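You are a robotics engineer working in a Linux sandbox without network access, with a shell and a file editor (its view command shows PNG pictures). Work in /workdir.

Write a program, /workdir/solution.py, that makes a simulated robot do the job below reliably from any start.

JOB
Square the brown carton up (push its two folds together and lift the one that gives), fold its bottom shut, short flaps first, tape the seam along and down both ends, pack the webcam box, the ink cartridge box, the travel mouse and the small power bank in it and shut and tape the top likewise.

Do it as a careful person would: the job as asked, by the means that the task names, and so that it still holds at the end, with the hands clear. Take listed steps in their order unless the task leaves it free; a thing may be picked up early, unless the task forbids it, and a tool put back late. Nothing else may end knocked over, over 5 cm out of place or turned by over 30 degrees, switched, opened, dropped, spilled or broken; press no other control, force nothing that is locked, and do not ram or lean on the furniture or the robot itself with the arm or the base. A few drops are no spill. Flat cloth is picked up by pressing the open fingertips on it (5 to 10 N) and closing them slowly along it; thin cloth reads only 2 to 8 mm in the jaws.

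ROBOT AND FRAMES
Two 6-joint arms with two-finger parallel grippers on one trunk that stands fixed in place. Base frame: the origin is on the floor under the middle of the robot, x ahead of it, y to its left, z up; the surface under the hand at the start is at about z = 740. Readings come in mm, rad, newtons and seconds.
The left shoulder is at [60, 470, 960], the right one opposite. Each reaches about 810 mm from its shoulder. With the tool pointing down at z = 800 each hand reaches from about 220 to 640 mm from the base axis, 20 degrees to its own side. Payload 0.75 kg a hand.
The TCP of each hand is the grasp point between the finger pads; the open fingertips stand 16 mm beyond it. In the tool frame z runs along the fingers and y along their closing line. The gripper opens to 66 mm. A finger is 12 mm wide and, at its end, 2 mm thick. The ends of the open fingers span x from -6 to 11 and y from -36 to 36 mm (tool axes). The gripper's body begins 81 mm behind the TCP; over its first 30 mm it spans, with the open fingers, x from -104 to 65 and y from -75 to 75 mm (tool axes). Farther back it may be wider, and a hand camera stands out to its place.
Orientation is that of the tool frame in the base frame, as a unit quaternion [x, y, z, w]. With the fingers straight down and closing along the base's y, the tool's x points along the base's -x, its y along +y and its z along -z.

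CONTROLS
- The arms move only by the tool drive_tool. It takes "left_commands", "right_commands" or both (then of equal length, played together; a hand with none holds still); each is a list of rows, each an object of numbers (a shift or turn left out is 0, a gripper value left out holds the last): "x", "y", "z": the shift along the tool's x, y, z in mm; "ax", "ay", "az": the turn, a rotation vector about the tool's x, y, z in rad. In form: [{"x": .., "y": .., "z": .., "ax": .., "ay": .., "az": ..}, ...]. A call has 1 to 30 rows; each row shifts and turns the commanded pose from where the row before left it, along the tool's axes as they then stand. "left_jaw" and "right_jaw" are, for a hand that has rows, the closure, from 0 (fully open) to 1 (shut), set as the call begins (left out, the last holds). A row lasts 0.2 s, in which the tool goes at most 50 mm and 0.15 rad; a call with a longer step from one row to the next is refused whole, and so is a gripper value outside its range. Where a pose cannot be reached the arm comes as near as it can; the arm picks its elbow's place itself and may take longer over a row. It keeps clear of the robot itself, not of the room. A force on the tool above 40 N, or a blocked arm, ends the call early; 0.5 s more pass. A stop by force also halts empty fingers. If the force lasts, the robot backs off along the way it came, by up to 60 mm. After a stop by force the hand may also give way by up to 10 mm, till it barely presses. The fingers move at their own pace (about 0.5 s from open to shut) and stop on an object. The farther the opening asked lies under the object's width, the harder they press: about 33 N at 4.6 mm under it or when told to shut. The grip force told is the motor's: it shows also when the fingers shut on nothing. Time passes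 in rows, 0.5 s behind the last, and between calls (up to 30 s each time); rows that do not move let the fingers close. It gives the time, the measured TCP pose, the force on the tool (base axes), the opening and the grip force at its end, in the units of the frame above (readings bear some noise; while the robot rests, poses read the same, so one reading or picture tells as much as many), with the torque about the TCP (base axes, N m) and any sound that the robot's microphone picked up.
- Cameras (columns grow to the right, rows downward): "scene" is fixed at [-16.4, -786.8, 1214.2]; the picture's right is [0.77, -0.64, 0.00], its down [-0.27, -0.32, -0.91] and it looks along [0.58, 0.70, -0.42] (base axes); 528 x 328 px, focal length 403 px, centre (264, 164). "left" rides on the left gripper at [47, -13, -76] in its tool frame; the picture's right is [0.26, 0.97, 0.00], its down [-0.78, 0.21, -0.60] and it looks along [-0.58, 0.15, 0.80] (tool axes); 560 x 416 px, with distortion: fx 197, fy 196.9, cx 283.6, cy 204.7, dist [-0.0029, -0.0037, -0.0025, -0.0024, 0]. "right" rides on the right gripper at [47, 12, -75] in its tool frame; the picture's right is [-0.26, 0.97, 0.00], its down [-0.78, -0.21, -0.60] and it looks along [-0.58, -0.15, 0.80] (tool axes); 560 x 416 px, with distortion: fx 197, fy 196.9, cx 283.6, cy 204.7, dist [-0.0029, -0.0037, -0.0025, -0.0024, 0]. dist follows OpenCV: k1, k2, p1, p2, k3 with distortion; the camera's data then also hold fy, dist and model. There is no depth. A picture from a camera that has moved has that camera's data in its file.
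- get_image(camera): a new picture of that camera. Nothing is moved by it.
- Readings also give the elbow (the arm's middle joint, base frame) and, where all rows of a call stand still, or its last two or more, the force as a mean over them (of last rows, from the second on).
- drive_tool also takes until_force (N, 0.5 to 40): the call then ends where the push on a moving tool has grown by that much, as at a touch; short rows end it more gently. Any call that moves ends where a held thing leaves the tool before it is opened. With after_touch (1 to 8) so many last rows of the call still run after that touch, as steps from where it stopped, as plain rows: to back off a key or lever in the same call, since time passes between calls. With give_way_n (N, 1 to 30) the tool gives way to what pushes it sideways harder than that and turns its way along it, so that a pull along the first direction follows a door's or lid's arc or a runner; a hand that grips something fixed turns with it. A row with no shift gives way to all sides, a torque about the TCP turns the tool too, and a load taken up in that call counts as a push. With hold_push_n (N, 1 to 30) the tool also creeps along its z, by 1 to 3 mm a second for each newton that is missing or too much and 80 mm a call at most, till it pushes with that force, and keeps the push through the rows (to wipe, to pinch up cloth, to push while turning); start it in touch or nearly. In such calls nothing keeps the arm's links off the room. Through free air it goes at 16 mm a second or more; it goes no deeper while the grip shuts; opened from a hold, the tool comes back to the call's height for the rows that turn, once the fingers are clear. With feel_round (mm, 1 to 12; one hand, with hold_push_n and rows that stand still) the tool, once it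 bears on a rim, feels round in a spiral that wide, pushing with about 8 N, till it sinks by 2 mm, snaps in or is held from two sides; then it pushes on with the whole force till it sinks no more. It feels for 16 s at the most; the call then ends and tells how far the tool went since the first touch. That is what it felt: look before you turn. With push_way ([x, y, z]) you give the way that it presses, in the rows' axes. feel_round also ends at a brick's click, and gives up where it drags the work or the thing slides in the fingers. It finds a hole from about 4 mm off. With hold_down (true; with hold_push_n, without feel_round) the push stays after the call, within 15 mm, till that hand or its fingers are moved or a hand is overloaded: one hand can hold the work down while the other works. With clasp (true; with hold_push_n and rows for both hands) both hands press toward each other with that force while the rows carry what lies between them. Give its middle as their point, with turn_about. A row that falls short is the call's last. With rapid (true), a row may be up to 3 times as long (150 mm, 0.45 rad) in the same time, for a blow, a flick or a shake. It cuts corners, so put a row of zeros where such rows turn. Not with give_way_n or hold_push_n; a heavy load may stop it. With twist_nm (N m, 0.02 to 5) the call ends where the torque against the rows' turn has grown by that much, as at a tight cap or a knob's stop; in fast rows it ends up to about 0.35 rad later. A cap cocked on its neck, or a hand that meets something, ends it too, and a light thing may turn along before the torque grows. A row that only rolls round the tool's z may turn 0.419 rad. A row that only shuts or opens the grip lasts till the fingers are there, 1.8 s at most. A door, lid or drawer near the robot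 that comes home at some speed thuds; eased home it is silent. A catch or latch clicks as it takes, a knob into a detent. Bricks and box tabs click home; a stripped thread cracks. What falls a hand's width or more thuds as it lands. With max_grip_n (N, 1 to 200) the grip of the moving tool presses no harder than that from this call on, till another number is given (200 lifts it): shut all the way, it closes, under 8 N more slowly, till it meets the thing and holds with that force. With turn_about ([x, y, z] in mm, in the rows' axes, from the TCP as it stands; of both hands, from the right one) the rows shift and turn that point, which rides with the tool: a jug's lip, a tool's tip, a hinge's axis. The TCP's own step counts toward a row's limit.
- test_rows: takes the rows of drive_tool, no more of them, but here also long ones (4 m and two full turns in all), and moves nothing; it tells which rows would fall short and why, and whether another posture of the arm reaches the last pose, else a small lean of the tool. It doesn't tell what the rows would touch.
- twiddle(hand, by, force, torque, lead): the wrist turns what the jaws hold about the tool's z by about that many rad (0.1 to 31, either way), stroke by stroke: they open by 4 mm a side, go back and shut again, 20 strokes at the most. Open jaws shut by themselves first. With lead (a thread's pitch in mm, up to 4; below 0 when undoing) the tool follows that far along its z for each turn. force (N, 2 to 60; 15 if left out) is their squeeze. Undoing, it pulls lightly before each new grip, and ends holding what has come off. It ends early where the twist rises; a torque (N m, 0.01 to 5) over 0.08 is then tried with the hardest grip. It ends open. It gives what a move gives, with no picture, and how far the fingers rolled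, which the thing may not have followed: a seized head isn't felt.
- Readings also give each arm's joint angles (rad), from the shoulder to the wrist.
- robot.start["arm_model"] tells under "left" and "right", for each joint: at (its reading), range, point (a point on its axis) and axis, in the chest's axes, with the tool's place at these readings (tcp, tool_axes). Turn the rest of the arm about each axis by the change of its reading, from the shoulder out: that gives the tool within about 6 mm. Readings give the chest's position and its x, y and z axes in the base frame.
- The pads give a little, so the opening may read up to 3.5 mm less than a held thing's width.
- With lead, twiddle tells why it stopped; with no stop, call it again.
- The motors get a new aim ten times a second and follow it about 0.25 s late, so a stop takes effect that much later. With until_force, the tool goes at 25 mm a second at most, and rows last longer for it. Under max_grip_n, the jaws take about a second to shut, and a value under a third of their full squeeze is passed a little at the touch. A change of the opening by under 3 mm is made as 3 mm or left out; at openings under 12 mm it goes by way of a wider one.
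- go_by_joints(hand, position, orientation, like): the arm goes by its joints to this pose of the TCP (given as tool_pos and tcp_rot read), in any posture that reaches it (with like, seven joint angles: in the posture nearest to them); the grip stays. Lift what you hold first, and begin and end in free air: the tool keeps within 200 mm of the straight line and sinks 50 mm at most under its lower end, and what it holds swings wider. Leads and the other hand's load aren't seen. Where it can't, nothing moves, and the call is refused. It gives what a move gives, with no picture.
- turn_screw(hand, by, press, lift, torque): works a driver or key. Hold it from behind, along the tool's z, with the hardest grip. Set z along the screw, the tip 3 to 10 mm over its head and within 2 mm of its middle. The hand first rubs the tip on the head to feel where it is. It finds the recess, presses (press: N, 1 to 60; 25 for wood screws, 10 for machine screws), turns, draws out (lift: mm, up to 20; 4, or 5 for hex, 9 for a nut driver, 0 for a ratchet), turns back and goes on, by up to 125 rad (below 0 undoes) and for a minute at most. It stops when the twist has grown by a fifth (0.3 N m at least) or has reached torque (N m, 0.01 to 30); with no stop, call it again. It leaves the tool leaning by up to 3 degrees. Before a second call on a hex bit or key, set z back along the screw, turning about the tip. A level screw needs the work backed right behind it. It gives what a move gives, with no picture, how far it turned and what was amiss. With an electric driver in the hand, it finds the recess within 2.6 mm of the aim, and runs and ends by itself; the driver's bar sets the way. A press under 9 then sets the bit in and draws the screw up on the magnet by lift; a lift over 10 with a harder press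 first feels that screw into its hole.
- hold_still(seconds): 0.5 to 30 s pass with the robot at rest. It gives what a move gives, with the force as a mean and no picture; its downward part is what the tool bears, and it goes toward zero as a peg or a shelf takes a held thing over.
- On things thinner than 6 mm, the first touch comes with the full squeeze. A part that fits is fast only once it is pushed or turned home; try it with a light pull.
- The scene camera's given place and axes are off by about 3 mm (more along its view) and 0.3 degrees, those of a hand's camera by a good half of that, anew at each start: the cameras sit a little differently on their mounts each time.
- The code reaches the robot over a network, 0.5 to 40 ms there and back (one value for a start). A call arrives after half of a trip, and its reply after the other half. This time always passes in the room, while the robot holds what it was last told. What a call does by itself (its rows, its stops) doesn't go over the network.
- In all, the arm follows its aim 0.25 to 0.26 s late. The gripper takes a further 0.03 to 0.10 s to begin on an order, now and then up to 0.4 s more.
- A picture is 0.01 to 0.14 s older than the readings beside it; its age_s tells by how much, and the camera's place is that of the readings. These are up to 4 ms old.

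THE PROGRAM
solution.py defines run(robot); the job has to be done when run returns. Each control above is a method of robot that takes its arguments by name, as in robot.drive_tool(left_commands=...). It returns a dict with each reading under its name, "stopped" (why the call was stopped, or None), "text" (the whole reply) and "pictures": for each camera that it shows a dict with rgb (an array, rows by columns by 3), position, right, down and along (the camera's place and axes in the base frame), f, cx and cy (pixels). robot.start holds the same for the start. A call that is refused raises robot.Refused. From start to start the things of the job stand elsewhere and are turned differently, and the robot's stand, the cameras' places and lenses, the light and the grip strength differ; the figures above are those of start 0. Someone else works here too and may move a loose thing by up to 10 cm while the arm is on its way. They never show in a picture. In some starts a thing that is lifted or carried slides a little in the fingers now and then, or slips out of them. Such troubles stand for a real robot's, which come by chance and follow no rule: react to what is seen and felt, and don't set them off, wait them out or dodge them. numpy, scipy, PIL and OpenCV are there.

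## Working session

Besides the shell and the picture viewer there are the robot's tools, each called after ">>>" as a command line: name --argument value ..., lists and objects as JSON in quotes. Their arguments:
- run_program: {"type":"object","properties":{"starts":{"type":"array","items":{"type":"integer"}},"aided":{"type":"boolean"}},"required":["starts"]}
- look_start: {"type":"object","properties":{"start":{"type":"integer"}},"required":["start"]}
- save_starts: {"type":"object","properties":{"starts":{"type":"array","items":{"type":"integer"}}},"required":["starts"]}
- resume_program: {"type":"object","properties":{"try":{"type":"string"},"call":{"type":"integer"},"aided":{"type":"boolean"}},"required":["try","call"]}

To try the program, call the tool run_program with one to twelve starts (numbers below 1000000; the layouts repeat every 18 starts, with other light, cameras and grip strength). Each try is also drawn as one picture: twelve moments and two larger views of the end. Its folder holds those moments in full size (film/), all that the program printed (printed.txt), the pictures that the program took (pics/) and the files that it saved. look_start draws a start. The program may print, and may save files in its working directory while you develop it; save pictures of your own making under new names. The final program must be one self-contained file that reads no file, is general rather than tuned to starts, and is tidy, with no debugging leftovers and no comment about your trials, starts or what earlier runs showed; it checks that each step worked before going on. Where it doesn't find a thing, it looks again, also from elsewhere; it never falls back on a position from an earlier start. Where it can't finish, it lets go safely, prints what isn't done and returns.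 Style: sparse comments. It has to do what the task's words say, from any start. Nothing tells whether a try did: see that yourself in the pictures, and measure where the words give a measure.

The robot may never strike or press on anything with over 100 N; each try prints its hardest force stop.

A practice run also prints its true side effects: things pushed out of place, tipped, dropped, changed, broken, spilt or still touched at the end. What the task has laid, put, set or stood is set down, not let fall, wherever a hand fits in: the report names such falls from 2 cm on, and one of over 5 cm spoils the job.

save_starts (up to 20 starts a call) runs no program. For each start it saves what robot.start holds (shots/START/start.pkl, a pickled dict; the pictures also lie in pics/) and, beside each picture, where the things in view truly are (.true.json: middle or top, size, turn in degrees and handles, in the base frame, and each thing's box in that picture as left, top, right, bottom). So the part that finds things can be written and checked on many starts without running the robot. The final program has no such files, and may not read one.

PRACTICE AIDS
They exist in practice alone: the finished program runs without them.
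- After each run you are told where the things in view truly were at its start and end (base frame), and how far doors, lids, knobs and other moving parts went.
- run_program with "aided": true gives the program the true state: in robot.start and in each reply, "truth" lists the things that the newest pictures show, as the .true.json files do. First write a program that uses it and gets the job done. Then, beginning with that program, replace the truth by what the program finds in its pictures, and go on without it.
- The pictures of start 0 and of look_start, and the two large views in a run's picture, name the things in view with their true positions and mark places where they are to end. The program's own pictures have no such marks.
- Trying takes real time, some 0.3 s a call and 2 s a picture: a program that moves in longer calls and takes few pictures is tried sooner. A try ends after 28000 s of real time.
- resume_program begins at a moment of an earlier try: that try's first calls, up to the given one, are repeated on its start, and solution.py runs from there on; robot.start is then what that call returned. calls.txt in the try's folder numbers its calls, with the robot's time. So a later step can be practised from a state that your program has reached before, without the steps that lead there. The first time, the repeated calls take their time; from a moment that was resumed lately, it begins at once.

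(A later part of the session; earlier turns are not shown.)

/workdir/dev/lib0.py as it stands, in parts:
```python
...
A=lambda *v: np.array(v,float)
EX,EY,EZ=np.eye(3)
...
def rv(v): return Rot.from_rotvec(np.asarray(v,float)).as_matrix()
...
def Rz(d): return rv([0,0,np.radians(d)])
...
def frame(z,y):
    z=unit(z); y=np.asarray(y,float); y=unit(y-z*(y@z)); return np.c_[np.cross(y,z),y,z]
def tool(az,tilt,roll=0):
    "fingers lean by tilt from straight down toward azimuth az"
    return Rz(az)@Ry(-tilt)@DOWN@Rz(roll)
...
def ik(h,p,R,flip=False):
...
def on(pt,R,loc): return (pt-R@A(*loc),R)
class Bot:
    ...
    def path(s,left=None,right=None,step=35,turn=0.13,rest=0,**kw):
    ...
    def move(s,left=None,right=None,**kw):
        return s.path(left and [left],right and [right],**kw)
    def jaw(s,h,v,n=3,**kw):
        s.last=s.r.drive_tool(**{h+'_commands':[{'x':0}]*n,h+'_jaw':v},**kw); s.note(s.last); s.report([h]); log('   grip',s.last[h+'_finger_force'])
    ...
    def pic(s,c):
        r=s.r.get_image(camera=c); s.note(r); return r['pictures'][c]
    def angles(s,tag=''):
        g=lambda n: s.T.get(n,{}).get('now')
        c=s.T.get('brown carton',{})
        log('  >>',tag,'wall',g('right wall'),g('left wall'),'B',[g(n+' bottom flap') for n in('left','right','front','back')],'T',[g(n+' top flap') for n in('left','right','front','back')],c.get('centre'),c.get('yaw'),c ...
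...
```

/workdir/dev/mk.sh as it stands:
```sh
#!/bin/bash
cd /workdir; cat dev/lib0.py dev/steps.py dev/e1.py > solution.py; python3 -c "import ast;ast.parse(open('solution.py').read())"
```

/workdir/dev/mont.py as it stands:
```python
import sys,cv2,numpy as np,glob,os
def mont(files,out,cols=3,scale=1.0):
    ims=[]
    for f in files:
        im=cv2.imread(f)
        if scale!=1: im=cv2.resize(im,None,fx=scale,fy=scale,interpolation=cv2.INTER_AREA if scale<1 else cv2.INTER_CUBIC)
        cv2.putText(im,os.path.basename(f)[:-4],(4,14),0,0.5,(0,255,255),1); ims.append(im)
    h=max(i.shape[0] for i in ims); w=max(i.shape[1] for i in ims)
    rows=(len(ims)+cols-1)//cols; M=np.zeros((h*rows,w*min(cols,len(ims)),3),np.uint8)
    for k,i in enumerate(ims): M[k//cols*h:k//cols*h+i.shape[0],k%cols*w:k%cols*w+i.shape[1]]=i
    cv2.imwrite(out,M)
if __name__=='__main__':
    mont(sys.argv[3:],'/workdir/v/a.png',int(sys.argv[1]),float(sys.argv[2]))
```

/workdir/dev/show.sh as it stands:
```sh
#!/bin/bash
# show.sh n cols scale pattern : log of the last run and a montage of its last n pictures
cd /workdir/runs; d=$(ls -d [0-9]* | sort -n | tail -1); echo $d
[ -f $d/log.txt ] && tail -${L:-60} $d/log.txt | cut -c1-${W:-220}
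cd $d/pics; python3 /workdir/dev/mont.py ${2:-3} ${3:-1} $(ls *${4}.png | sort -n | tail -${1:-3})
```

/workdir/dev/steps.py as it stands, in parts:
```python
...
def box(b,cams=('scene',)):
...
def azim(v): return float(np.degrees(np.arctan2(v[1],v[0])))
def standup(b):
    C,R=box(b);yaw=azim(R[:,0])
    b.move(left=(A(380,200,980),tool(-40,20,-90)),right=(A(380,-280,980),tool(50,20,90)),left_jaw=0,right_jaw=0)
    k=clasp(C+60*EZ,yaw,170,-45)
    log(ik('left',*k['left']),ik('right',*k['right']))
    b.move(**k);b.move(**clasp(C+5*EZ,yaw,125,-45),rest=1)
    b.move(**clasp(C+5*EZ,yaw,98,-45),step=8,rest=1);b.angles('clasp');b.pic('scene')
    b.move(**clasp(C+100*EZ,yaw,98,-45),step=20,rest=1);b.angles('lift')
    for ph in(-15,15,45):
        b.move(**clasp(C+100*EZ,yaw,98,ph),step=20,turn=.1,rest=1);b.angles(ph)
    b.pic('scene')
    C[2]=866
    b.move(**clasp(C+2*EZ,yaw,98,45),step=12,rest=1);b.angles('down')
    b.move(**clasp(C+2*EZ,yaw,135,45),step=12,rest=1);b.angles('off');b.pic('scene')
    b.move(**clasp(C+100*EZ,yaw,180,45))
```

View /workdir/v/a.png

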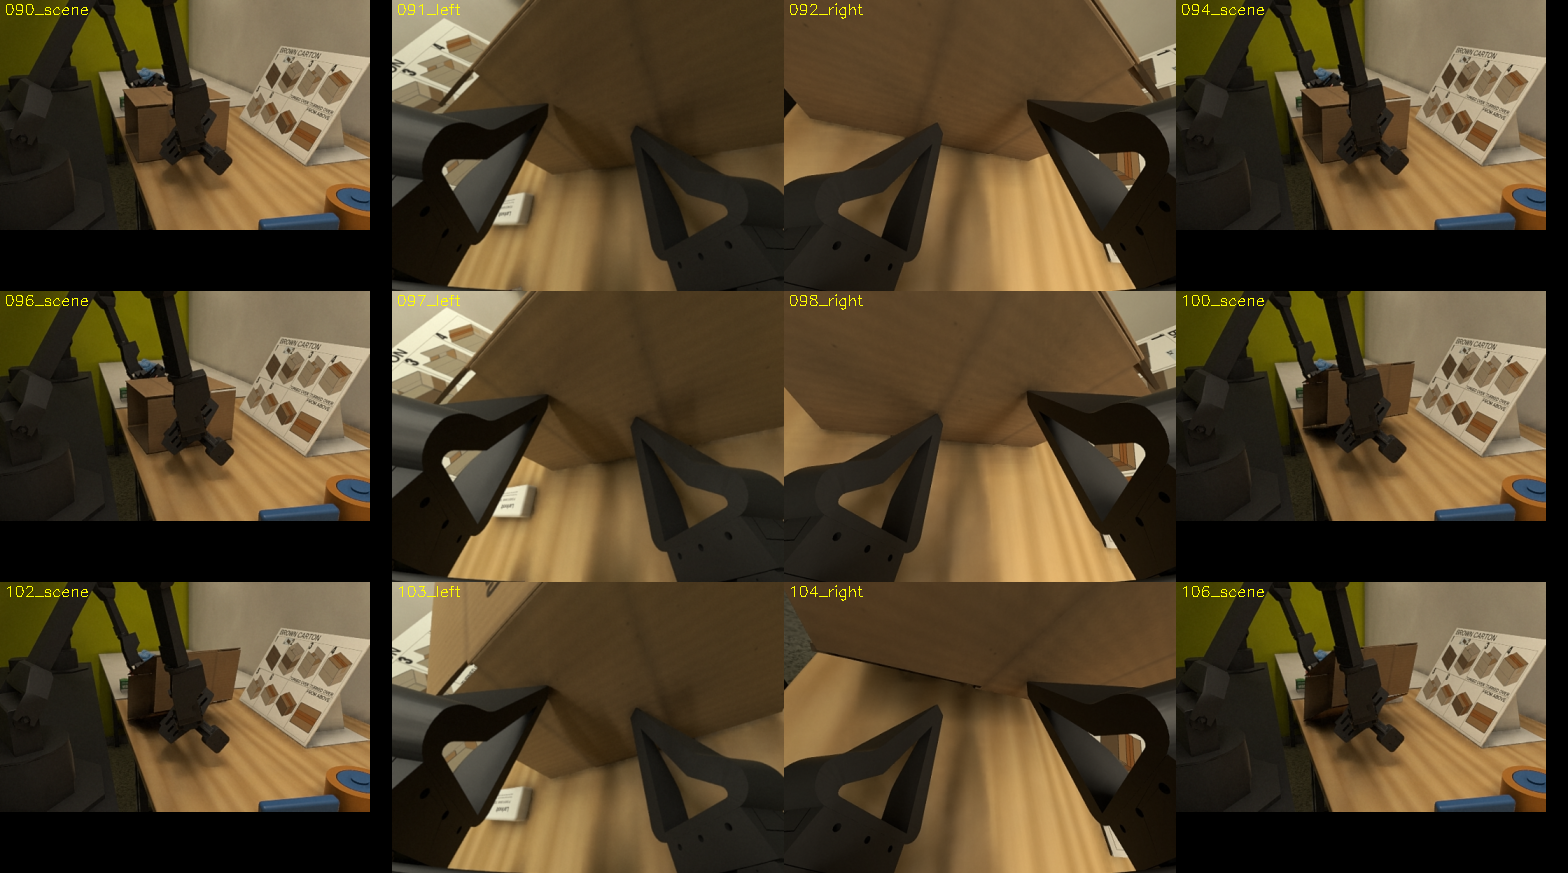

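```bash
cd /workdir
ls runs/006_start13/pics | grep png | tr '\n' ' '; ls runs/007_start13/pics | grep png | tr '\n' ' '; ls v
```

```text
000_left.png 000_right.png 000_scene.png 002_right.png 006_right.png 008_right.png 011_right.png 012_scene.png 018_left.png 021_left.png 025_left.png 026_scene.png 028_left.png 029_scene.png a.png
b.png
scenes0.png
scenes1.png
```

```bash
cd /workdir; ls runs/006_start13/pics | grep png | tr '\n' ' '; echo; ls runs/007_start13/pics | grep png | tr '\n' ' '; cd runs; python3 ../dev/mont.py 2 1.3 006_start13/pics/002_right.png 006_start13/pics/006_right.png 007_start13/pics/021_left.png 007_start13/pics/025_left.png
```

```text
000_left.png 000_right.png 000_scene.png 002_right.png 006_right.png 008_right.png 011_right.png 012_scene.png 
018_left.png 021_left.png 025_left.png 026_scene.png 028_left.png 029_scene.png 
```

View /workdir/v/a.png

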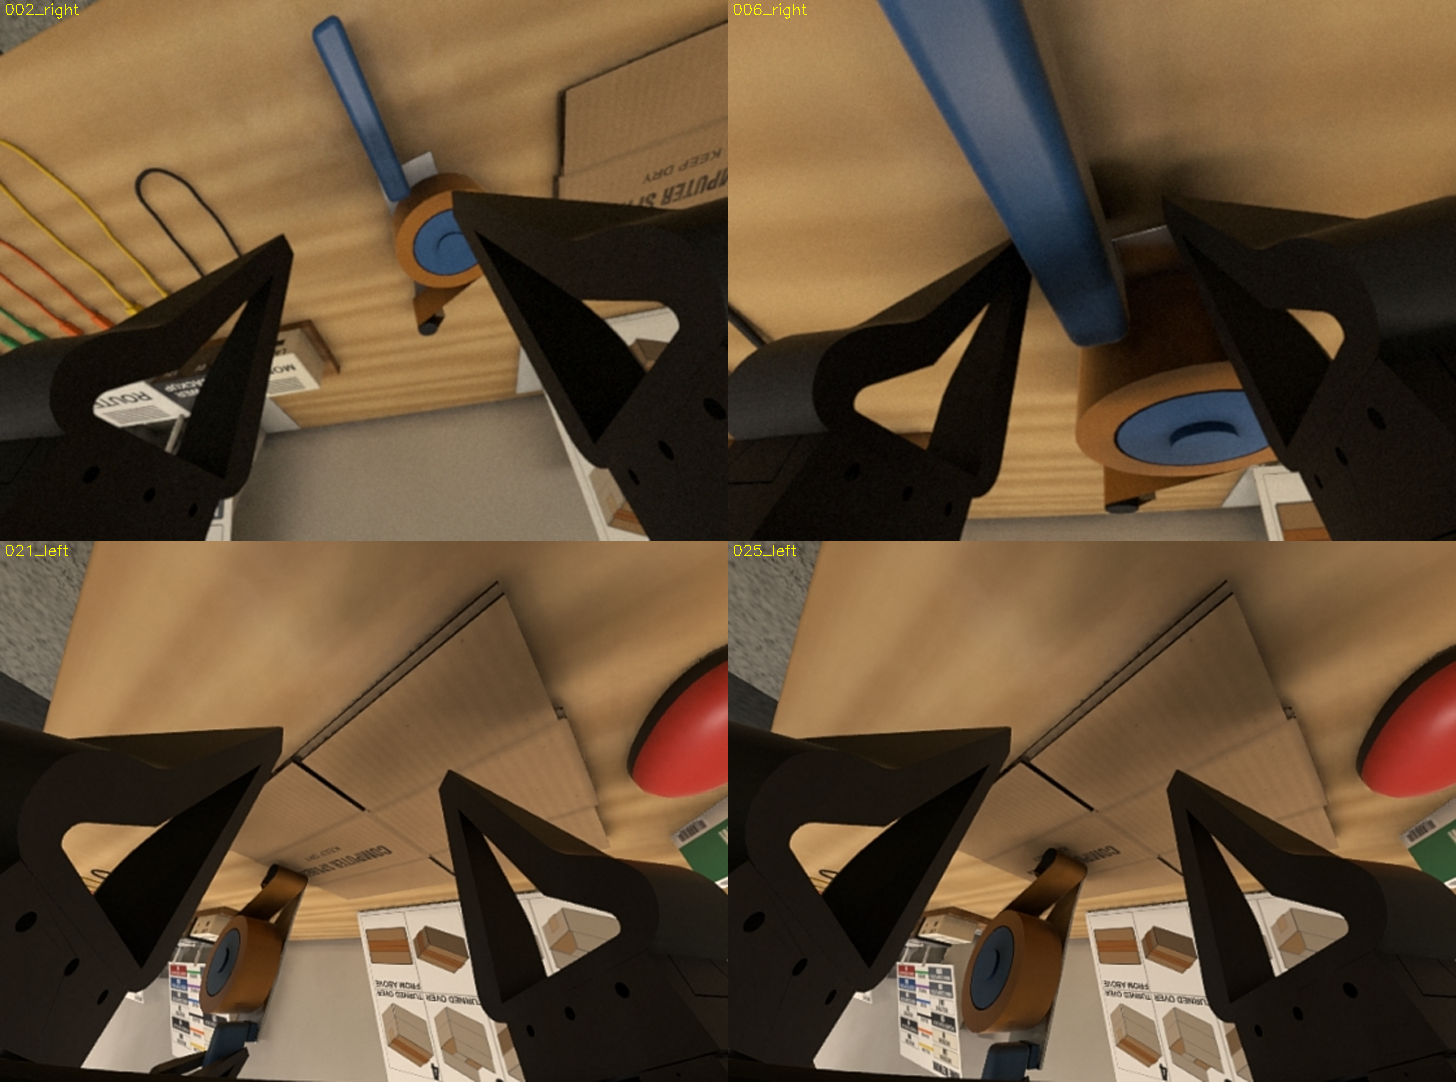

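```bash
cd /workdir; python3 - <<'E'
s=open('dev/steps.py').read()
i=s.index('def standup')
s=s[:i]+'''def flapgrip(C,R,sy,sz,beta=20,dev=25,flip=1,back=0,x=0,depth=50):
    "tool pose pinching the long flap at side sy (Y) and end sz (Z), bent outward by beta"
    n=sy*R[:,1];o=sz*R[:,2];c,s=np.cos(np.radians(beta)),np.sin(np.radians(beta))
    o,n=c*o+s*n,c*n-s*o
    z=-o*np.cos(np.radians(dev))+R[:,0]*np.sin(np.radians(dev))
    return C+R@A(x,75*sy,50.5*sz)+depth*o-back*z,frame(z,flip*n)
def standup(b,to,yaw_to):
    C,R=box(b);X=R[:,0]
    G=lambda C,R,**k: flapgrip(C,R,-1,-1,flip=FL,**k)
    b.move(left=(A(330,120,1000),tool(-40,30,-90*FL)),right=(A(380,-380,980),tool(20,0)),left_jaw=0)
    b.path(left=[G(C,R,back=60),G(C,R)],step=20,rest=1);b.jaw('left',1,4);b.pic('scene');box(b);b.angles('pinch')
    R1=Rz(yaw_to-azim(X))@rv(-X*np.pi/2)@R;C1=A(*to,866)
    P=[]
    for f in (.15,.3,.45,.6,.8,1):
        Rf=Rz(f*f*(yaw_to-azim(X)))@rv(-X*np.pi/2*f)@R
        z=740+75*abs(Rf[2,1])+125.5*abs(Rf[2,2])+25
        P.append(G(A(*(C+f*(C1-C))[:2],z),Rf))
    b.path(left=P[:3],step=25,turn=.1);b.pic('scene');box(b);b.angles('half')
    b.path(left=P[3:],step=25,turn=.1,rest=2);b.pic('scene');box(b);b.angles('hang')
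    b.move(left=G(C1,R1),step=8,rest=1);box(b);b.angles('down')
    b.jaw('left',0.4,3);b.move(left=G(C1,R1,back=70),step=20)
FL=1
'''
open('dev/steps.py','w').write(s)
E
cat > /tmp/c.py <<'E'
exec(open('/workdir/dev/lib0.py').read())
exec(open('/workdir/dev/steps.py').read())
C=A(385,-52,818);R=np.c_[A(0,-1,0),A(0,0,-1),EX];X=R[:,0];C1=A(400,-60,866)
for FL in(1,-1):
  print(FL,ik('left',A(330,120,1000),tool(-40,30,-90*FL)),ik('left',*flapgrip(C,R,-1,-1,flip=FL,back=60)),flapgrip(C,R,-1,-1,flip=FL,back=60)[0])
  for f in (0,.15,.3,.45,.6,.8,1):
    Rf=Rz(f*f*65)@rv(-X*np.pi/2*f)@R
    z=740+75*abs(Rf[2,1])+125.5*abs(Rf[2,2])+25*(f>0)
    p,T=flapgrip(A(*(C+f*(C1-C))[:2],z),Rf,-1,-1,flip=FL);print(f,p,T[:,2],ik('left',p,T))
E
python3 /tmp/c.py
```

```text
1 [ 55.9  -0.3 107.2 -11.2  44.6 111.9] [ 89.2  28.1 105.2 -94.9  58.   49.1] [236.4 -26.6 928.7]
0 [287.5 -52.  907.1] [ 0.9 -0.4 -0.3] [ 82.6  34.9  97.7 -99.4  53.2  48.9]
0.15 [314.  -55.1 979.5] [ 0.8 -0.4 -0.5] [ 77.2  25.6  89.2 -71.6  43.9  21.1]
0.3 [ 344.7  -59.  1015.1] [ 0.7 -0.4 -0.7] [ 71.5  26.5  73.9 -42.7  48.8  -2.6]
0.45 [ 377.8  -58.9 1036.9] [ 0.5 -0.3 -0.8] [ 65.6  32.9  54.2 -23.6  62.5 -12.6]
0.6 [ 409.8  -50.  1043.6] [ 0.4 -0.3 -0.9] [ 59.7  42.   33.6 -11.7  77.4 -10.7]
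0.8 [ 440.   -20.2 1028.7] [ 0.3 -0.3 -0.9] [52.1 41.1 36.8  0.2 77.   4.2]
1 [438.9  23.5 988. ] [ 0.3 -0.5 -0.9] [47.2 26.4 72.1  9.4 51.1 22.7]
-1 [ 55.9  -0.3 107.2 -11.2  44.6 -68.1] [  89.2   28.1  105.2  -94.9   58.  -130.9] [236.4 -26.6 928.7]
0 [287.5 -52.  907.1] [ 0.9 -0.4 -0.3] [  82.6   34.9   97.7  -99.4   53.2 -131.1]
0.15 [314.  -55.1 979.5] [ 0.8 -0.4 -0.5] [  77.2   25.6   89.2  -71.6   43.9 -158.9]
0.3 [ 344.7  -59.  1015.1] [ 0.7 -0.4 -0.7] [ 71.5  26.5  73.9 -42.7  48.8 177.4]
0.45 [ 377.8  -58.9 1036.9] [ 0.5 -0.3 -0.8] [ 65.6  32.9  54.2 -23.6  62.5 167.4]
0.6 [ 409.8  -50.  1043.6] [ 0.4 -0.3 -0.9] [ 59.7  42.   33.6 -11.7  77.4 169.3]
0.8 [ 440.   -20.2 1028.7] [ 0.3 -0.3 -0.9] [  52.1   41.1   36.8    0.2   77.  -175.8]
1 [438.9  23.5 988. ] [ 0.3 -0.5 -0.9] [  47.2   26.4   72.1    9.4   51.1 -157.3]
```

```bash
cd /workdir; python3 - <<'E'
s=open('dev/steps.py').read()
s=s.replace("Rz(f*f*(yaw_to-azim(X)))","Rz(f**1.3*(yaw_to-azim(X)))").replace("P.append(G(A(*(C+f*(C1-C))[:2],z),Rf))","P.append(G(A(*(C+f*(C1-C))[:2],z)-35*np.sin(np.pi*f)*EX,Rf))")
s+='''def fold(b,h,hinge,inw,R,angs=(10,35,60,85,110,135),r=52,loc=TIP,name=None):
    "closed tips fold the flap at hinge toward inw"
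    def P(a,r=r,off=5):
        c,s=np.cos(np.radians(a)),np.sin(np.radians(a))
        return on(hinge+r*(c*EZ+s*inw)+off*(s*EZ-c*inw),R,loc)
    b.path(**{h:[P(0,110,30),P(0,r,25)],h+'_jaw':1})
    for a in angs:
        b.move(**{h:P(a)},step=12,rest=1);box(b);b.angles(a)
    p=b.cmd[h][0];b.move(**{h:(A(*p[:2],hinge[2]+110),R)},rest=3);box(b);b.angles('off')
'''
open('dev/steps.py','w').write(s)
E
cat > dev/e1.py <<'E'
def run(robot):
    b=Bot(robot)
    standup(b,(400,-60),-25)
    C,R=box(b);X=R[:,0];b.quiet=True
    fold(b,'left',C-110*X+47*EZ,X,tool(azim(X),10,-90))
    b.pic('scene')
E
dev/mk.sh
```

```text
(no output)
```

>>> resume_program --try "024_start17" --call 60 --aided true

```text
start 17: the program ran to its end; ended at 139 s after 33 calls; force stops 0; side effects: spares carton left bottom is still touched; picture: runs/029_start17/film.png
truly, at the start (base frame, mm): brown carton middle [430.0, -156.0, 742.0], turned -78.0 degrees; webcam box middle [330.0, 61.0, 765.0], turned -174.0 degrees; brown carton inside top [386.0, -165.0, 818.0], turned -78.0 degrees; ink cartridge box middle [507.0, 255.0, 764.0], turned 125.0 degrees; travel mouse middle [452.0, 78.0, 756.0], turned -115.0 degrees; small power bank middle [588.0, 127.0, 751.0], turned 7.0 degrees; brown carton left wall middle [422.0, -122.0, 748.0], turned to 2.0 degrees (shut 90.0, open 0.0); brown carton left bottom flap middle [339.0, -139.0, 748.0], turned to 0.0 degrees (shut 90.0, open 0.0); brown carton back bottom flap middle [374.0, -321.0, 751.0], turned to 0.0 degrees (shut 90.0, open 0.0); brown carton front bottom flap middle [343.0, -175.0, 742.0], turned to 0.0 degrees (shut 90.0, open 0.0); brown carton back wall middle [461.0, -303.0, 751.0],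 turned to 178.0 degrees (shut 90.0, open 0.0); brown carton left top flap middle [505.0, -104.0, 748.0], turned to 0.0 degrees (shut 90.0, open 0.0); brown carton right bottom flap middle [385.0, -355.0, 744.0], turned to -0.0 degrees (shut 90.0, open 0.0); brown carton right wall middle [468.0, -337.0, 744.0], turned to 2.0 degrees (shut 90.0, open 0.0); brown carton front top flap middle [517.0, -138.0, 742.0], turned to 0.0 degrees (shut 90.0, open 0.0); brown carton back top flap middle [548.0, -284.0, 751.0], turned to 0.0 degrees (shut 90.0, open 0.0)
truly, at the end (base frame, mm): brown carton middle [371.0, -224.0, 866.0], turned -20.0 degrees; webcam box middle [324.0, 394.0, 765.0], turned 180.0 degrees; brown carton inside top [397.0, -152.0, 911.0], turned -20.0 degrees; ink cartridge box middle [507.0, 255.0, 764.0], turned 125.0 degrees; travel mouse middle [447.0, 394.0, 756.0], turned -91.0 degrees; brown carton left bottom flap middle [306.0, -120.0, 951.0], turned to 2.3 degrees (shut 90.0, open 0.0); brown carton left wall middle [305.0, -119.0, 866.0], turned to 79.4 degrees (shut 90.0, open 0.0); brown carton left top flap middle [305.0, -119.0, 781.0], turned to 0.0 degrees (shut 90.0, open 0.0); brown carton front bottom flap middle [371.0, -224.0, 955.0], turned to 0.1 degrees (shut 90.0, open 0.0); brown carton back wall middle [449.0, -92.0, 866.0], turned to 100.6 degrees (shut 90.0, open 0.0); brown carton back bottom flap middle [449.0, -91.0, 955.0], turned to -1.3 degrees (shut 90.0, open 0.0); brown carton front top flap middle [372.0, -222.0, 778.0], turned to 3.3 degrees (shut 90.0, open 0.0); brown carton back top flap middle [449.0, -92.0, 778.0], turned to -0.0 degrees (shut 90.0, open 0.0); brown carton right bottom flap middle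 [515.0, -197.0, 951.0], turned to -0.0 degrees (shut 90.0, open 0.0); brown carton right wall middle [515.0, -197.0, 866.0], turned to 79.4 degrees (shut 90.0, open 0.0); brown carton right top flap middle [515.0, -197.0, 782.0], turned to -0.0 degrees (shut 90.0, open 0.0)
truly, parts that move: brown carton left wall turns from 90 (shut) to 0 (open) degrees: 2 at the start, 2 to 84.9 on the way, 79.4 at the end; brown carton left bottom flap turns from 90 (shut) to 0 (open) degrees: 0 at the start, 0 to 2.3 on the way, 2.3 at the end; brown carton back bottom flap turns from 90 (shut) to 0 (open) degrees: 0 at the start, -7.1 to 0.4 on the way, -1.3 at the end; brown carton front bottom flap turns from 90 (shut) to 0 (open) degrees: 0 at the start, 0 to 0.1 on the way, 0.1 at the end; brown carton back wall turns from 90 (shut) to 0 (open) degrees: 178 at the start, 95.1 to 178 on the way, 100.6 at the end; brown carton left top flap turns from 90 (shut) to 0 (open) degrees: 0 at the start, 0 to 0 on the way, 0 at the end; brown carton right bottom flap turns from 90 (shut) to 0 (open) degrees: -0 at the start, -0 to -0 on the way, -0 at the end; brown carton right wall turns from 90 (shut) to 0 (open) degrees: 2 at the start, 2 to 84.9 on the way, 79.4 at the end
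```

```bash
cd /workdir; W=150 dev/show.sh 16 4 0.7 scene; tail -1 runs/029*/calls.txt
```

```text
029_start17
  box [385.5 -52.5 818.5] X [   2.2 -100.    -0.2] Z [100.    2.2   0.1] n 7 res 1.1
l t 107.7 cmd [ 330.  120. 1000.] err [ 2.6 -1.2  7.3] [-1.3 -0.7 -0.2] F [6.1, -6.6, 1.2] op 65.6 q [ 56  -1 107 -11  44 111]
r t 107.7 cmd [ 380. -380.  980.] err [-3.3  0.4 -2.2] [0.5 0.6 0.4] F [-1.5, -0.2, -4.1] op 0.0 q [ 16  -3 110   1  74  -5]
l t 113.4 cmd [288.  -54.8 910.5] err [ 1.5 -1.4 13.2] [-1.5 -0.9 -0.2] F [-1.5, 10.7, 1.9] op 65.6 q [ 83  34  96 -98  54  47]
l t 115.2 cmd [288.  -54.8 910.5] err [ 1.8 -2.3 13.8] [-1.4 -1.2 -0.4] F [-1.8, 9.0, 3.2] op 3.2 q [ 83  34  96 -98  54  47]
   grip 20.8
  box [404.2 -54.6 825. ] X [  3.2 -99.9   0.1] Z [ 99.5   3.1 -10. ] n 7 res 1.7
  >> pinch wall 83.9 83.9 B [0.0, -0.0, 0.1, -7.1] T [None, -0.0, 4.0, 0.0] None None None
l t 117.6 cmd [ 344.4  -61.9 1036.8] err [-3.8  0.1 12.4] [-1.1 -1.3 -0.5] F [-5.4, 16.3, -6.0] op 2.7 q [ 72  33  52 -32  71   3]
  box [342.5 -57.5 897.9] X [ 40.8 -91.3  -0.6] Z [ 49.5  22.7 -83.9] n 8 res 1.2
  >> half wall 84.1 84.1 B [0.0, -0.0, 0.1, -1.0] T [0.0, -0.0, 1.3, 0.0] [281.0, -77.0, 856.0] -66.0 57
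l t 121.2 cmd [439.1  23.3 988.1] err [-1.  -2.5  3.8] [-0.5 -0.2 -0.5] F [10.8, -11.5, 1.2] op 2.7 q [47 27 71 10 52 22]
  box [380.  -78.4 885. ] X [ 89.  -45.6  -1.9] Z [-13.7 -22.9 -96.4] n 7 res 1.4
  >> hang wall 84.1 84.1 B [0.0, -0.0, 0.1, -2.3] T [0.0, -0.0, None, 0.0] [340.0, -141.0, 905.0] -27.0 105
l t 122.9 cmd [439.1  23.3 963.5] err [ 0.7 -4.3 25.4] [-2.2 -1.4 -0. ] F [3.4, -2.1, 10.6] op 2.7 q [47 26 74 10 48 22]
  box [382.7 -82.2 883. ] X [ 89.2 -45.3  -0.1] Z [-12.4 -24.3 -96.2] n 7 res 1.8
  >> down wall 84.1 84.1 B [0.0, -0.0, 0.1, -2.7] T [0.0, -0.0, None, 0.0] [343.0, -145.0, 904.0] -27.0 106
l t 125.1 cmd [439.1  23.3 963.5] err [ 0.5 -4.5 25.7] [-2.3 -1.3  0. ] F [1.3, -2.1, 1.4] op 39.7 q [47 26 74 11 48 22]
   grip 0.2
l t 126.5 cmd [ 421.5   55.4 1023.2] err [-1.5 -5.   5.5] [-1.1 -0.4 -0.2] F [8.4, -10.3, 1.3] op 39.7 q [46 18 78 10 53 22]
  box [ 362.  -131.   866.5] X [ 91.2 -40.9   0. ] Z [   0.   -0. -100.] n 8 res 1.5
l t 130.4 cmd [237.5 -71.9 981.3] err [ 2.9  7.4 70.9] [-1.3 -2.3 -3.6] F [-0.5, 2.4, 0.6] op 0.0 q [ 75  48  16 -10 107 133]
   !! ['left hand out of reach, approached as far as the arm can: row 16 (row 16: the arm is stretched; short by 8.0 mm and 0.052 rad)']
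  box [ 368.  -133.8  866.5] X [ 91.6 -40.2   0. ] Z [   0.   -0. -100.] n 8 res 1.9
  >> 10 wall 82.9 82.9 B [2.2, -0.0, 0.1, -1.3] T [0.0, -0.0, 1.4, 0.4] [329.0, -200.0, 866.0] -24.0 90
l t 133.5 cmd [283.8 -92.6 974.7] err [-27.    8.8   6.1] [ 0.3  0.1 -0.3] F [-2.8, 5.2, 1.3] op 0.0 q [ 73  56  14  -8 103 136]
   !! ['left hand out of reach, approached as far as the arm can: row 1 (row 1: the arm is stretched; short by 12.0 mm and 0.0 rad)']
  box [ 368.  -133.8  866.5] X [ 91.6 -40.2   0. ] Z [   0.   -0. -100.] n 8 res 1.9
  >> 35 wall 82.9 82.9 B [2.1, -0.0, 0.1, -1.3] T [0.0, -0.0, 1.4, 0.4] [329.0, -200.0, 866.0] -24.0 90
l t 134.3 cmd [299.1 -99.5 959.6] err [-40.1  15.1  19.8] [ 0.2  0.2 -0.2] F [-1.9, 2.3, 3.2] op 0.0 q [ 73  57  13  -8 103 136]
   !! ['left hand out of reach, approached as far as the arm can: row 1 (row 1: the arm is stretched; short by 7.0 mm and 0.0 rad)']
  box [ 370.5 -134.5  866.5] X [ 91.8 -39.6   0. ] Z [   0.   -0. -100.] n 8 res 1.5
  >> 60 wall 82.9 82.9 B [2.1, -0.0, 0.1, -1.3] T [0.0, -0.0, 1.4, 0.4] [332.0, -201.0, 866.0] -23.0 90
l t 135.1 cmd [ 307.2 -103.1  938.8] err [-43.6  17.7  36.8] [-0.1  0.2  0.1] F [-2.1, 2.1, 2.2] op 0.0 q [ 72  58  13  -7 103 136]
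   !! ['left hand out of reach, approached as far as the arm can: row 1 (row 1: the arm is stretched; short by 5.0 mm and 0.0 rad)']
  box [ 375.5 -136.4  866.4] X [ 91.8 -39.6  -0.1] Z [  -0.1    0.1 -100. ] n 7 res 1.3
  >> 85 wall 82.9 82.9 B [2.1, -0.0, 0.1, -1.3] T [0.0, None, 1.4, 0.4] [337.0, -203.0, 866.0] -23.0 90
l t 136.3 cmd [ 306.5 -102.8  916.2] err [-29.4  15.1  41.2] [-0.2  0.1  0.4] F [-1.5, 2.2, 4.1] op 0.0 q [ 71  59  13  -7 101 135]
   !! ['left hand out of reach, approached as far as the arm can: row 3 (row 3: the arm is stretched; short by 10.0 mm and 0.0 rad)']
  box [ 391.5 -143.5  866.5] X [ 92.6 -37.8   0. ] Z [   0.   -0. -100.] n 8 res 2.1
  >> 110 wall 82.8 82.8 B [2.1, -0.0, 0.1, -1.3] T [0.0, -0.0, 1.4, 0.4] [354.0, -211.0, 866.0] -22.0 90
  box [ 410.  -158.   866.5] X [ 93.8 -34.7   0. ] Z [   0.   -0. -100.] n 8 res 1.5
  >> 135 wall 79.4 79.4 B [2.3, -0.0, 0.1, -1.3] T [0.0, -0.0, 3.4, -0.1] [371.0, -224.0, 866.0] -20.0 90
l t 139.1 cmd [ 297.1  -98.6 1023.5] err [  -2.6   -4.2 -112.5] [-1.8 -0.7 -0.3] F [-3.6, 4.4, 9.0] op 0.0 q [ 70  63  14  -7  94 135]
   !! ['left hand out of reach, approached as far as the arm can: row 1 (row 1: the arm is stretched; short by 30.0 mm and 0.0 rad)']
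  box [ 410.  -158.   866.5] X [ 93.8 -34.7   0. ] Z [   0.   -0. -100.] n 8 res 1.5
  >> off wall 79.4 79.4 B [2.3, -0.0, 0.1, -1.3] T [0.0, -0.0, 3.4, -0.0] [371.0, -224.0, 866.0] -20.0 90
93 139.2 s get_image
```

View /workdir/v/a.png

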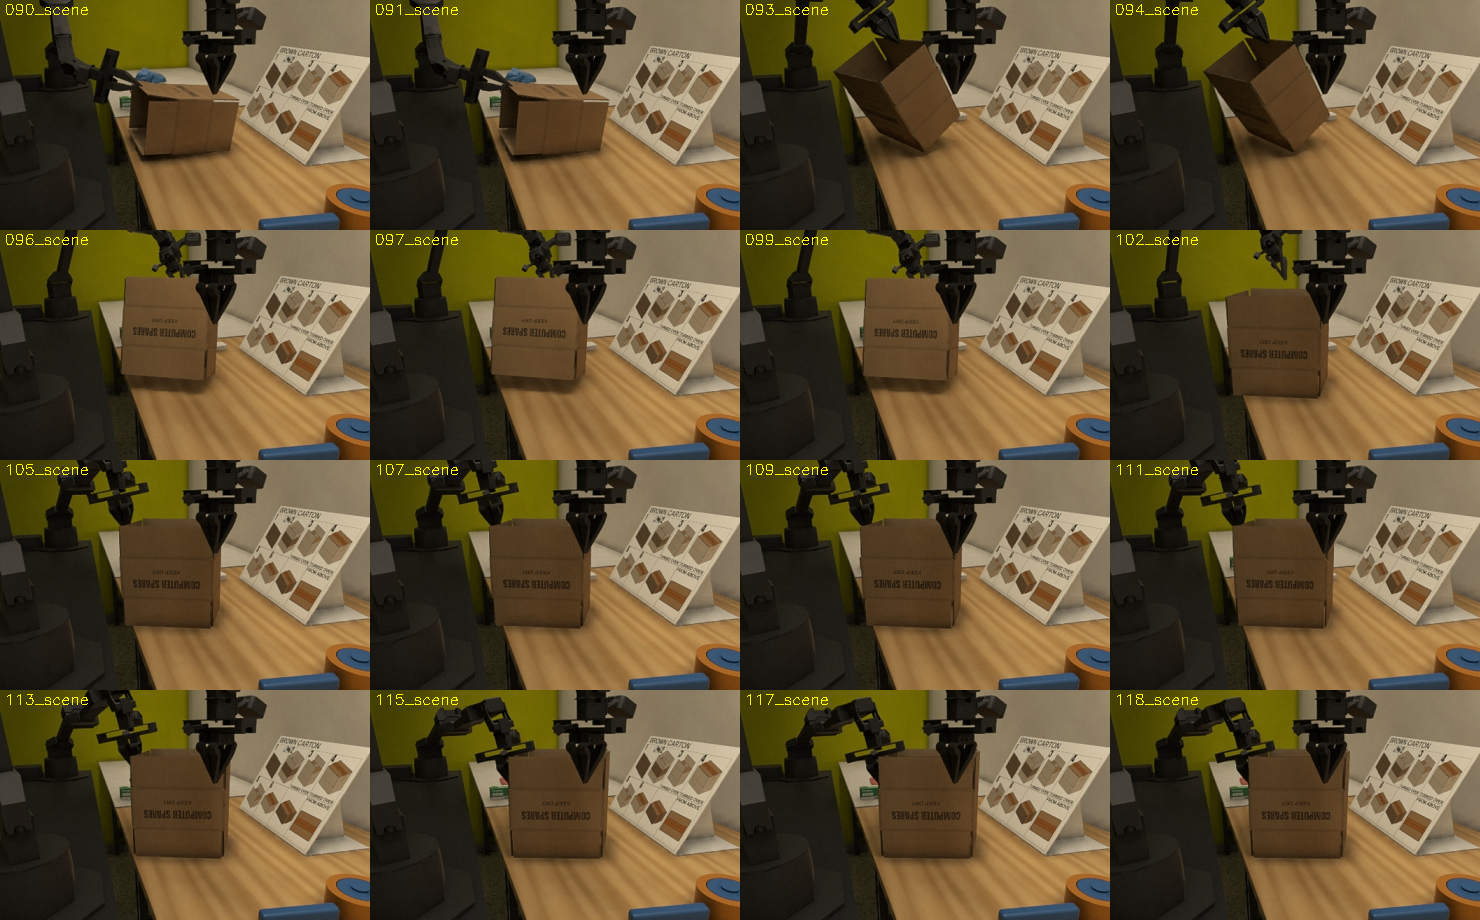

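```bash
cd /workdir
python3 - <<'E'
s=open('dev/steps.py').read()
s=s.replace("P.append(G(A(*(C+f*(C1-C))[:2],z)-35*np.sin(np.pi*f)*EX,Rf))","P.append(G(A(*(C+f*(C1-C))[:2],z)-35*np.sin(np.pi*f)*EX,Rf,beta=20-18*f,dev=25+10*f))")
s=s.replace("b.move(left=G(C1,R1),step=8,rest=1)","b.move(left=G(C1,R1,beta=2,dev=35),step=8,rest=1)").replace("G(C1,R1,back=70)","G(C1,R1,beta=2,dev=35,back=80)")
s=s.replace("b.jaw('left',1,4);b.pic('scene');","b.jaw('left',1,4);").replace("turn=.1);b.pic('scene');box(b);b.angles('half')","turn=.1)").replace("rest=2);b.pic('scene');box(b)","rest=2);box(b)")
i=s.index('def fold')
s=s[:i]+'''def arc(hinge,inw,a,r,off):
    c,s=np.cos(np.radians(a)),np.sin(np.radians(a))
    return hinge+r*(c*EZ+s*inw)+off*(s*EZ-c*inw)
def shorts(b):
    C,R=box(b);X=R[:,0]
    if X[1]>0: X=-X
    yaw=azim(X)
    def P(a,r=50,off=4,tl=30):
        return dict(left=on(arc(C-111*X+47*EZ,X,a,r,off),tool(yaw,tl,-90),TIP),right=on(arc(C+111*X+47*EZ,-X,a,r,off),tool(yaw+180,tl,90),TIP))
    b.move(**P(0,115,50),left_jaw=1,right_jaw=1);b.move(**P(0,50,25),rest=1)
    for a,tl in ((10,30),(30,30),(55,30),(80,25),(105,22),(125,20),(145,20)):
        b.move(**P(a,50,0,tl),step=12,rest=1);box(b);b.angles(a)
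    b.move(**P(85,50,0,25),step=12,rest=1);box(b);b.angles('back')
    b.move(**P(40,140,0,30),rest=3);box(b);b.angles('off')
'''
open('dev/steps.py','w').write(s)
E
cat > dev/e1.py <<'E'
def run(robot):
    b=Bot(robot);b.quiet=True
    standup(b,(360,0),-90);b.quiet=False
    shorts(b)
E
dev/mk.sh
cat > /tmp/c.py <<'E'
exec(open('/workdir/dev/lib0.py').read())
exec(open('/workdir/dev/steps.py').read())
C=A(385,-52,818);R=np.c_[A(0,-1,0),A(0,0,-1),EX];X=R[:,0];C1=A(360,0,866)
for f in (.15,.3,.45,.6,.8,1):
    Rf=rv(-X*np.pi/2*f)@R
    z=740+75*abs(Rf[2,1])+125.5*abs(Rf[2,2])+25*(f>0)
    p,T=flapgrip(A(*(C+f*(C1-C))[:2],z)-35*np.sin(np.pi*f)*EX,Rf,-1,-1,beta=20-18*f,dev=25+10*f);print(f,p,ik('left',p,T))
C=C1
for a,r,off,tl in((0,115,50,30),(0,50,25,30),(55,50,0,30),(105,50,0,22),(145,50,0,20),(40,140,0,30)):
    print(ik('left',*on(arc(C-111*X+47*EZ,X,a,r,off),tool(-90,tl,-90),TIP)),ik('right',*on(arc(C+111*X+47*EZ,-X,a,r,off),tool(90,tl,90),TIP)))
E
python3 /tmp/c.py
```

```text
0.15 [290.8 -44.2 977.5] [ 79.7  22.4  96.6 -79.8  43.4  29.3]
0.3 [ 300.8  -36.4 1011.7] [ 75.2  16.9  92.8 -56.5  38.4   8.5]
0.45 [ 319.   -28.6 1033. ] [ 69.1  15.   87.3 -30.9  38.7 -13.6]
0.6 [ 345.2  -20.8 1040.2] [ 61.8  16.5  80.7  -8.2  43.3 -31.8]
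0.8 [ 389.4  -10.4 1027.6] [ 51.7  23.4  70.4  14.1  53.6 -47.1]
1 [436.7   0.  991. ] [ 42.9  35.4  57.5  28.8  65.7 -53.5]
[33.6  1.4 97.  27.  66.5 25.9] [33.6  1.4 97.  27.  66.5 25.9]
[ 36.7   6.9 102.7  29.3  55.1  23. ] [ 36.7   6.9 102.7  29.3  55.1  23. ]
[43.9 15.8 94.4 27.5 51.3 30.1] [43.9 15.8 94.4 27.5 51.3 30.1]
[47.1 22.2 90.4 18.7 52.5 37.6] [47.1 22.2 90.4 18.7 52.5 37.6]
[46.  22.6 95.  18.3 49.2 35.6] [46.  22.6 95.  18.3 49.2 35.6]
[48.4 19.6 73.4 21.4 65.3 43.1] [48.4 19.6 73.4 21.4 65.3 43.1]
```

>>> resume_program --try "024_start17" --call 60 --aided true

```text
start 17: the program ran to its end; ended at 142 s after 33 calls; force stops 0; side effects: none; picture: runs/030_start17/film.png
truly, at the start (base frame, mm): brown carton middle [430.0, -156.0, 742.0], turned -78.0 degrees; webcam box middle [330.0, 61.0, 765.0], turned -174.0 degrees; brown carton inside top [386.0, -165.0, 818.0], turned -78.0 degrees; ink cartridge box middle [507.0, 255.0, 764.0], turned 125.0 degrees; travel mouse middle [452.0, 78.0, 756.0], turned -115.0 degrees; small power bank middle [588.0, 127.0, 751.0], turned 7.0 degrees; brown carton left wall middle [422.0, -122.0, 748.0], turned to 2.0 degrees (shut 90.0, open 0.0); brown carton left bottom flap middle [339.0, -139.0, 748.0], turned to 0.0 degrees (shut 90.0, open 0.0); brown carton back bottom flap middle [374.0, -321.0, 751.0], turned to 0.0 degrees (shut 90.0, open 0.0); brown carton front bottom flap middle [343.0, -175.0, 742.0], turned to 0.0 degrees (shut 90.0, open 0.0); brown carton back wall middle [461.0, -303.0, 751.0], turned to 178.0 degrees (shut 90.0, open 0.0); brown carton left top flap middle [505.0, -104.0, 748.0], turned to 0.0 degrees (shut 90.0, open 0.0); brown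 carton right bottom flap middle [385.0, -355.0, 744.0], turned to -0.0 degrees (shut 90.0, open 0.0); brown carton right wall middle [468.0, -337.0, 744.0], turned to 2.0 degrees (shut 90.0, open 0.0); brown carton front top flap middle [517.0, -138.0, 742.0], turned to 0.0 degrees (shut 90.0, open 0.0); brown carton back top flap middle [548.0, -284.0, 751.0], turned to 0.0 degrees (shut 90.0, open 0.0)
truly, at the end (base frame, mm): brown carton middle [282.0, -13.0, 866.0], turned -91.0 degrees; webcam box middle [324.0, 394.0, 765.0], turned 180.0 degrees; brown carton inside top [359.0, -14.0, 911.0], turned -91.0 degrees; ink cartridge box middle [507.0, 255.0, 764.0], turned 125.0 degrees; travel mouse middle [447.0, 394.0, 756.0], turned -91.0 degrees; small power bank middle [588.0, 127.0, 751.0], turned 7.0 degrees; brown carton back bottom flap middle [436.0, -22.0, 955.0], turned to -1.5 degrees (shut 90.0, open 0.0); brown carton left bottom flap middle [358.0, 60.0, 930.0], turned to 64.7 degrees (shut 90.0, open 0.0); brown carton front bottom flap middle [281.0, -13.0, 955.0], turned to -1.2 degrees (shut 90.0, open 0.0); brown carton right bottom flap middle [359.0, -93.0, 926.0], turned to 71.2 degrees (shut 90.0, open 0.0); brown carton back wall middle [435.0, -22.0, 866.0], turned to 92.6 degrees (shut 90.0, open 0.0); brown carton left wall middle [361.0, 95.0, 866.0], turned to 87.4 degrees (shut 90.0, open 0.0); brown carton right wall middle [357.0, -129.0, 866.0], turned to 87.4 degrees (shut 90.0, open 0.0); brown carton right top flap middle [357.0, -129.0, 782.0], turned to -0.0 degrees (shut 90.0, open 0.0); brown carton left top flap middle [361.0, 95.0, 782.0], turned to 0.0 degrees (shut 90.0, open 0.0); brown carton back top flap middle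 [435.0, -22.0, 778.0], turned to 0.3 degrees (shut 90.0, open 0.0)
truly, parts that move: brown carton left wall turns from 90 (shut) to 0 (open) degrees: 2 at the start, 2 to 87.8 on the way, 87.4 at the end; brown carton left bottom flap turns from 90 (shut) to 0 (open) degrees: 0 at the start, 0 to 123.8 on the way, 64.7 at the end; brown carton back bottom flap turns from 90 (shut) to 0 (open) degrees: 0 at the start, -7 to 0.9 on the way, -1.5 at the end; brown carton front bottom flap turns from 90 (shut) to 0 (open) degrees: 0 at the start, -1.2 to 0.1 on the way, -1.2 at the end; brown carton back wall turns from 90 (shut) to 0 (open) degrees: 178 at the start, 92.2 to 178 on the way, 92.6 at the end; brown carton left top flap turns from 90 (shut) to 0 (open) degrees: 0 at the start, 0 to 0 on the way, 0 at the end; brown carton right bottom flap turns from 90 (shut) to 0 (open) degrees: -0 at the start, -0 to 136.4 on the way, 71.2 at the end; brown carton right wall turns from 90 (shut) to 0 (open) degrees: 2 at the start, 2 to 87.8 on the way, 87.4 at the end
```

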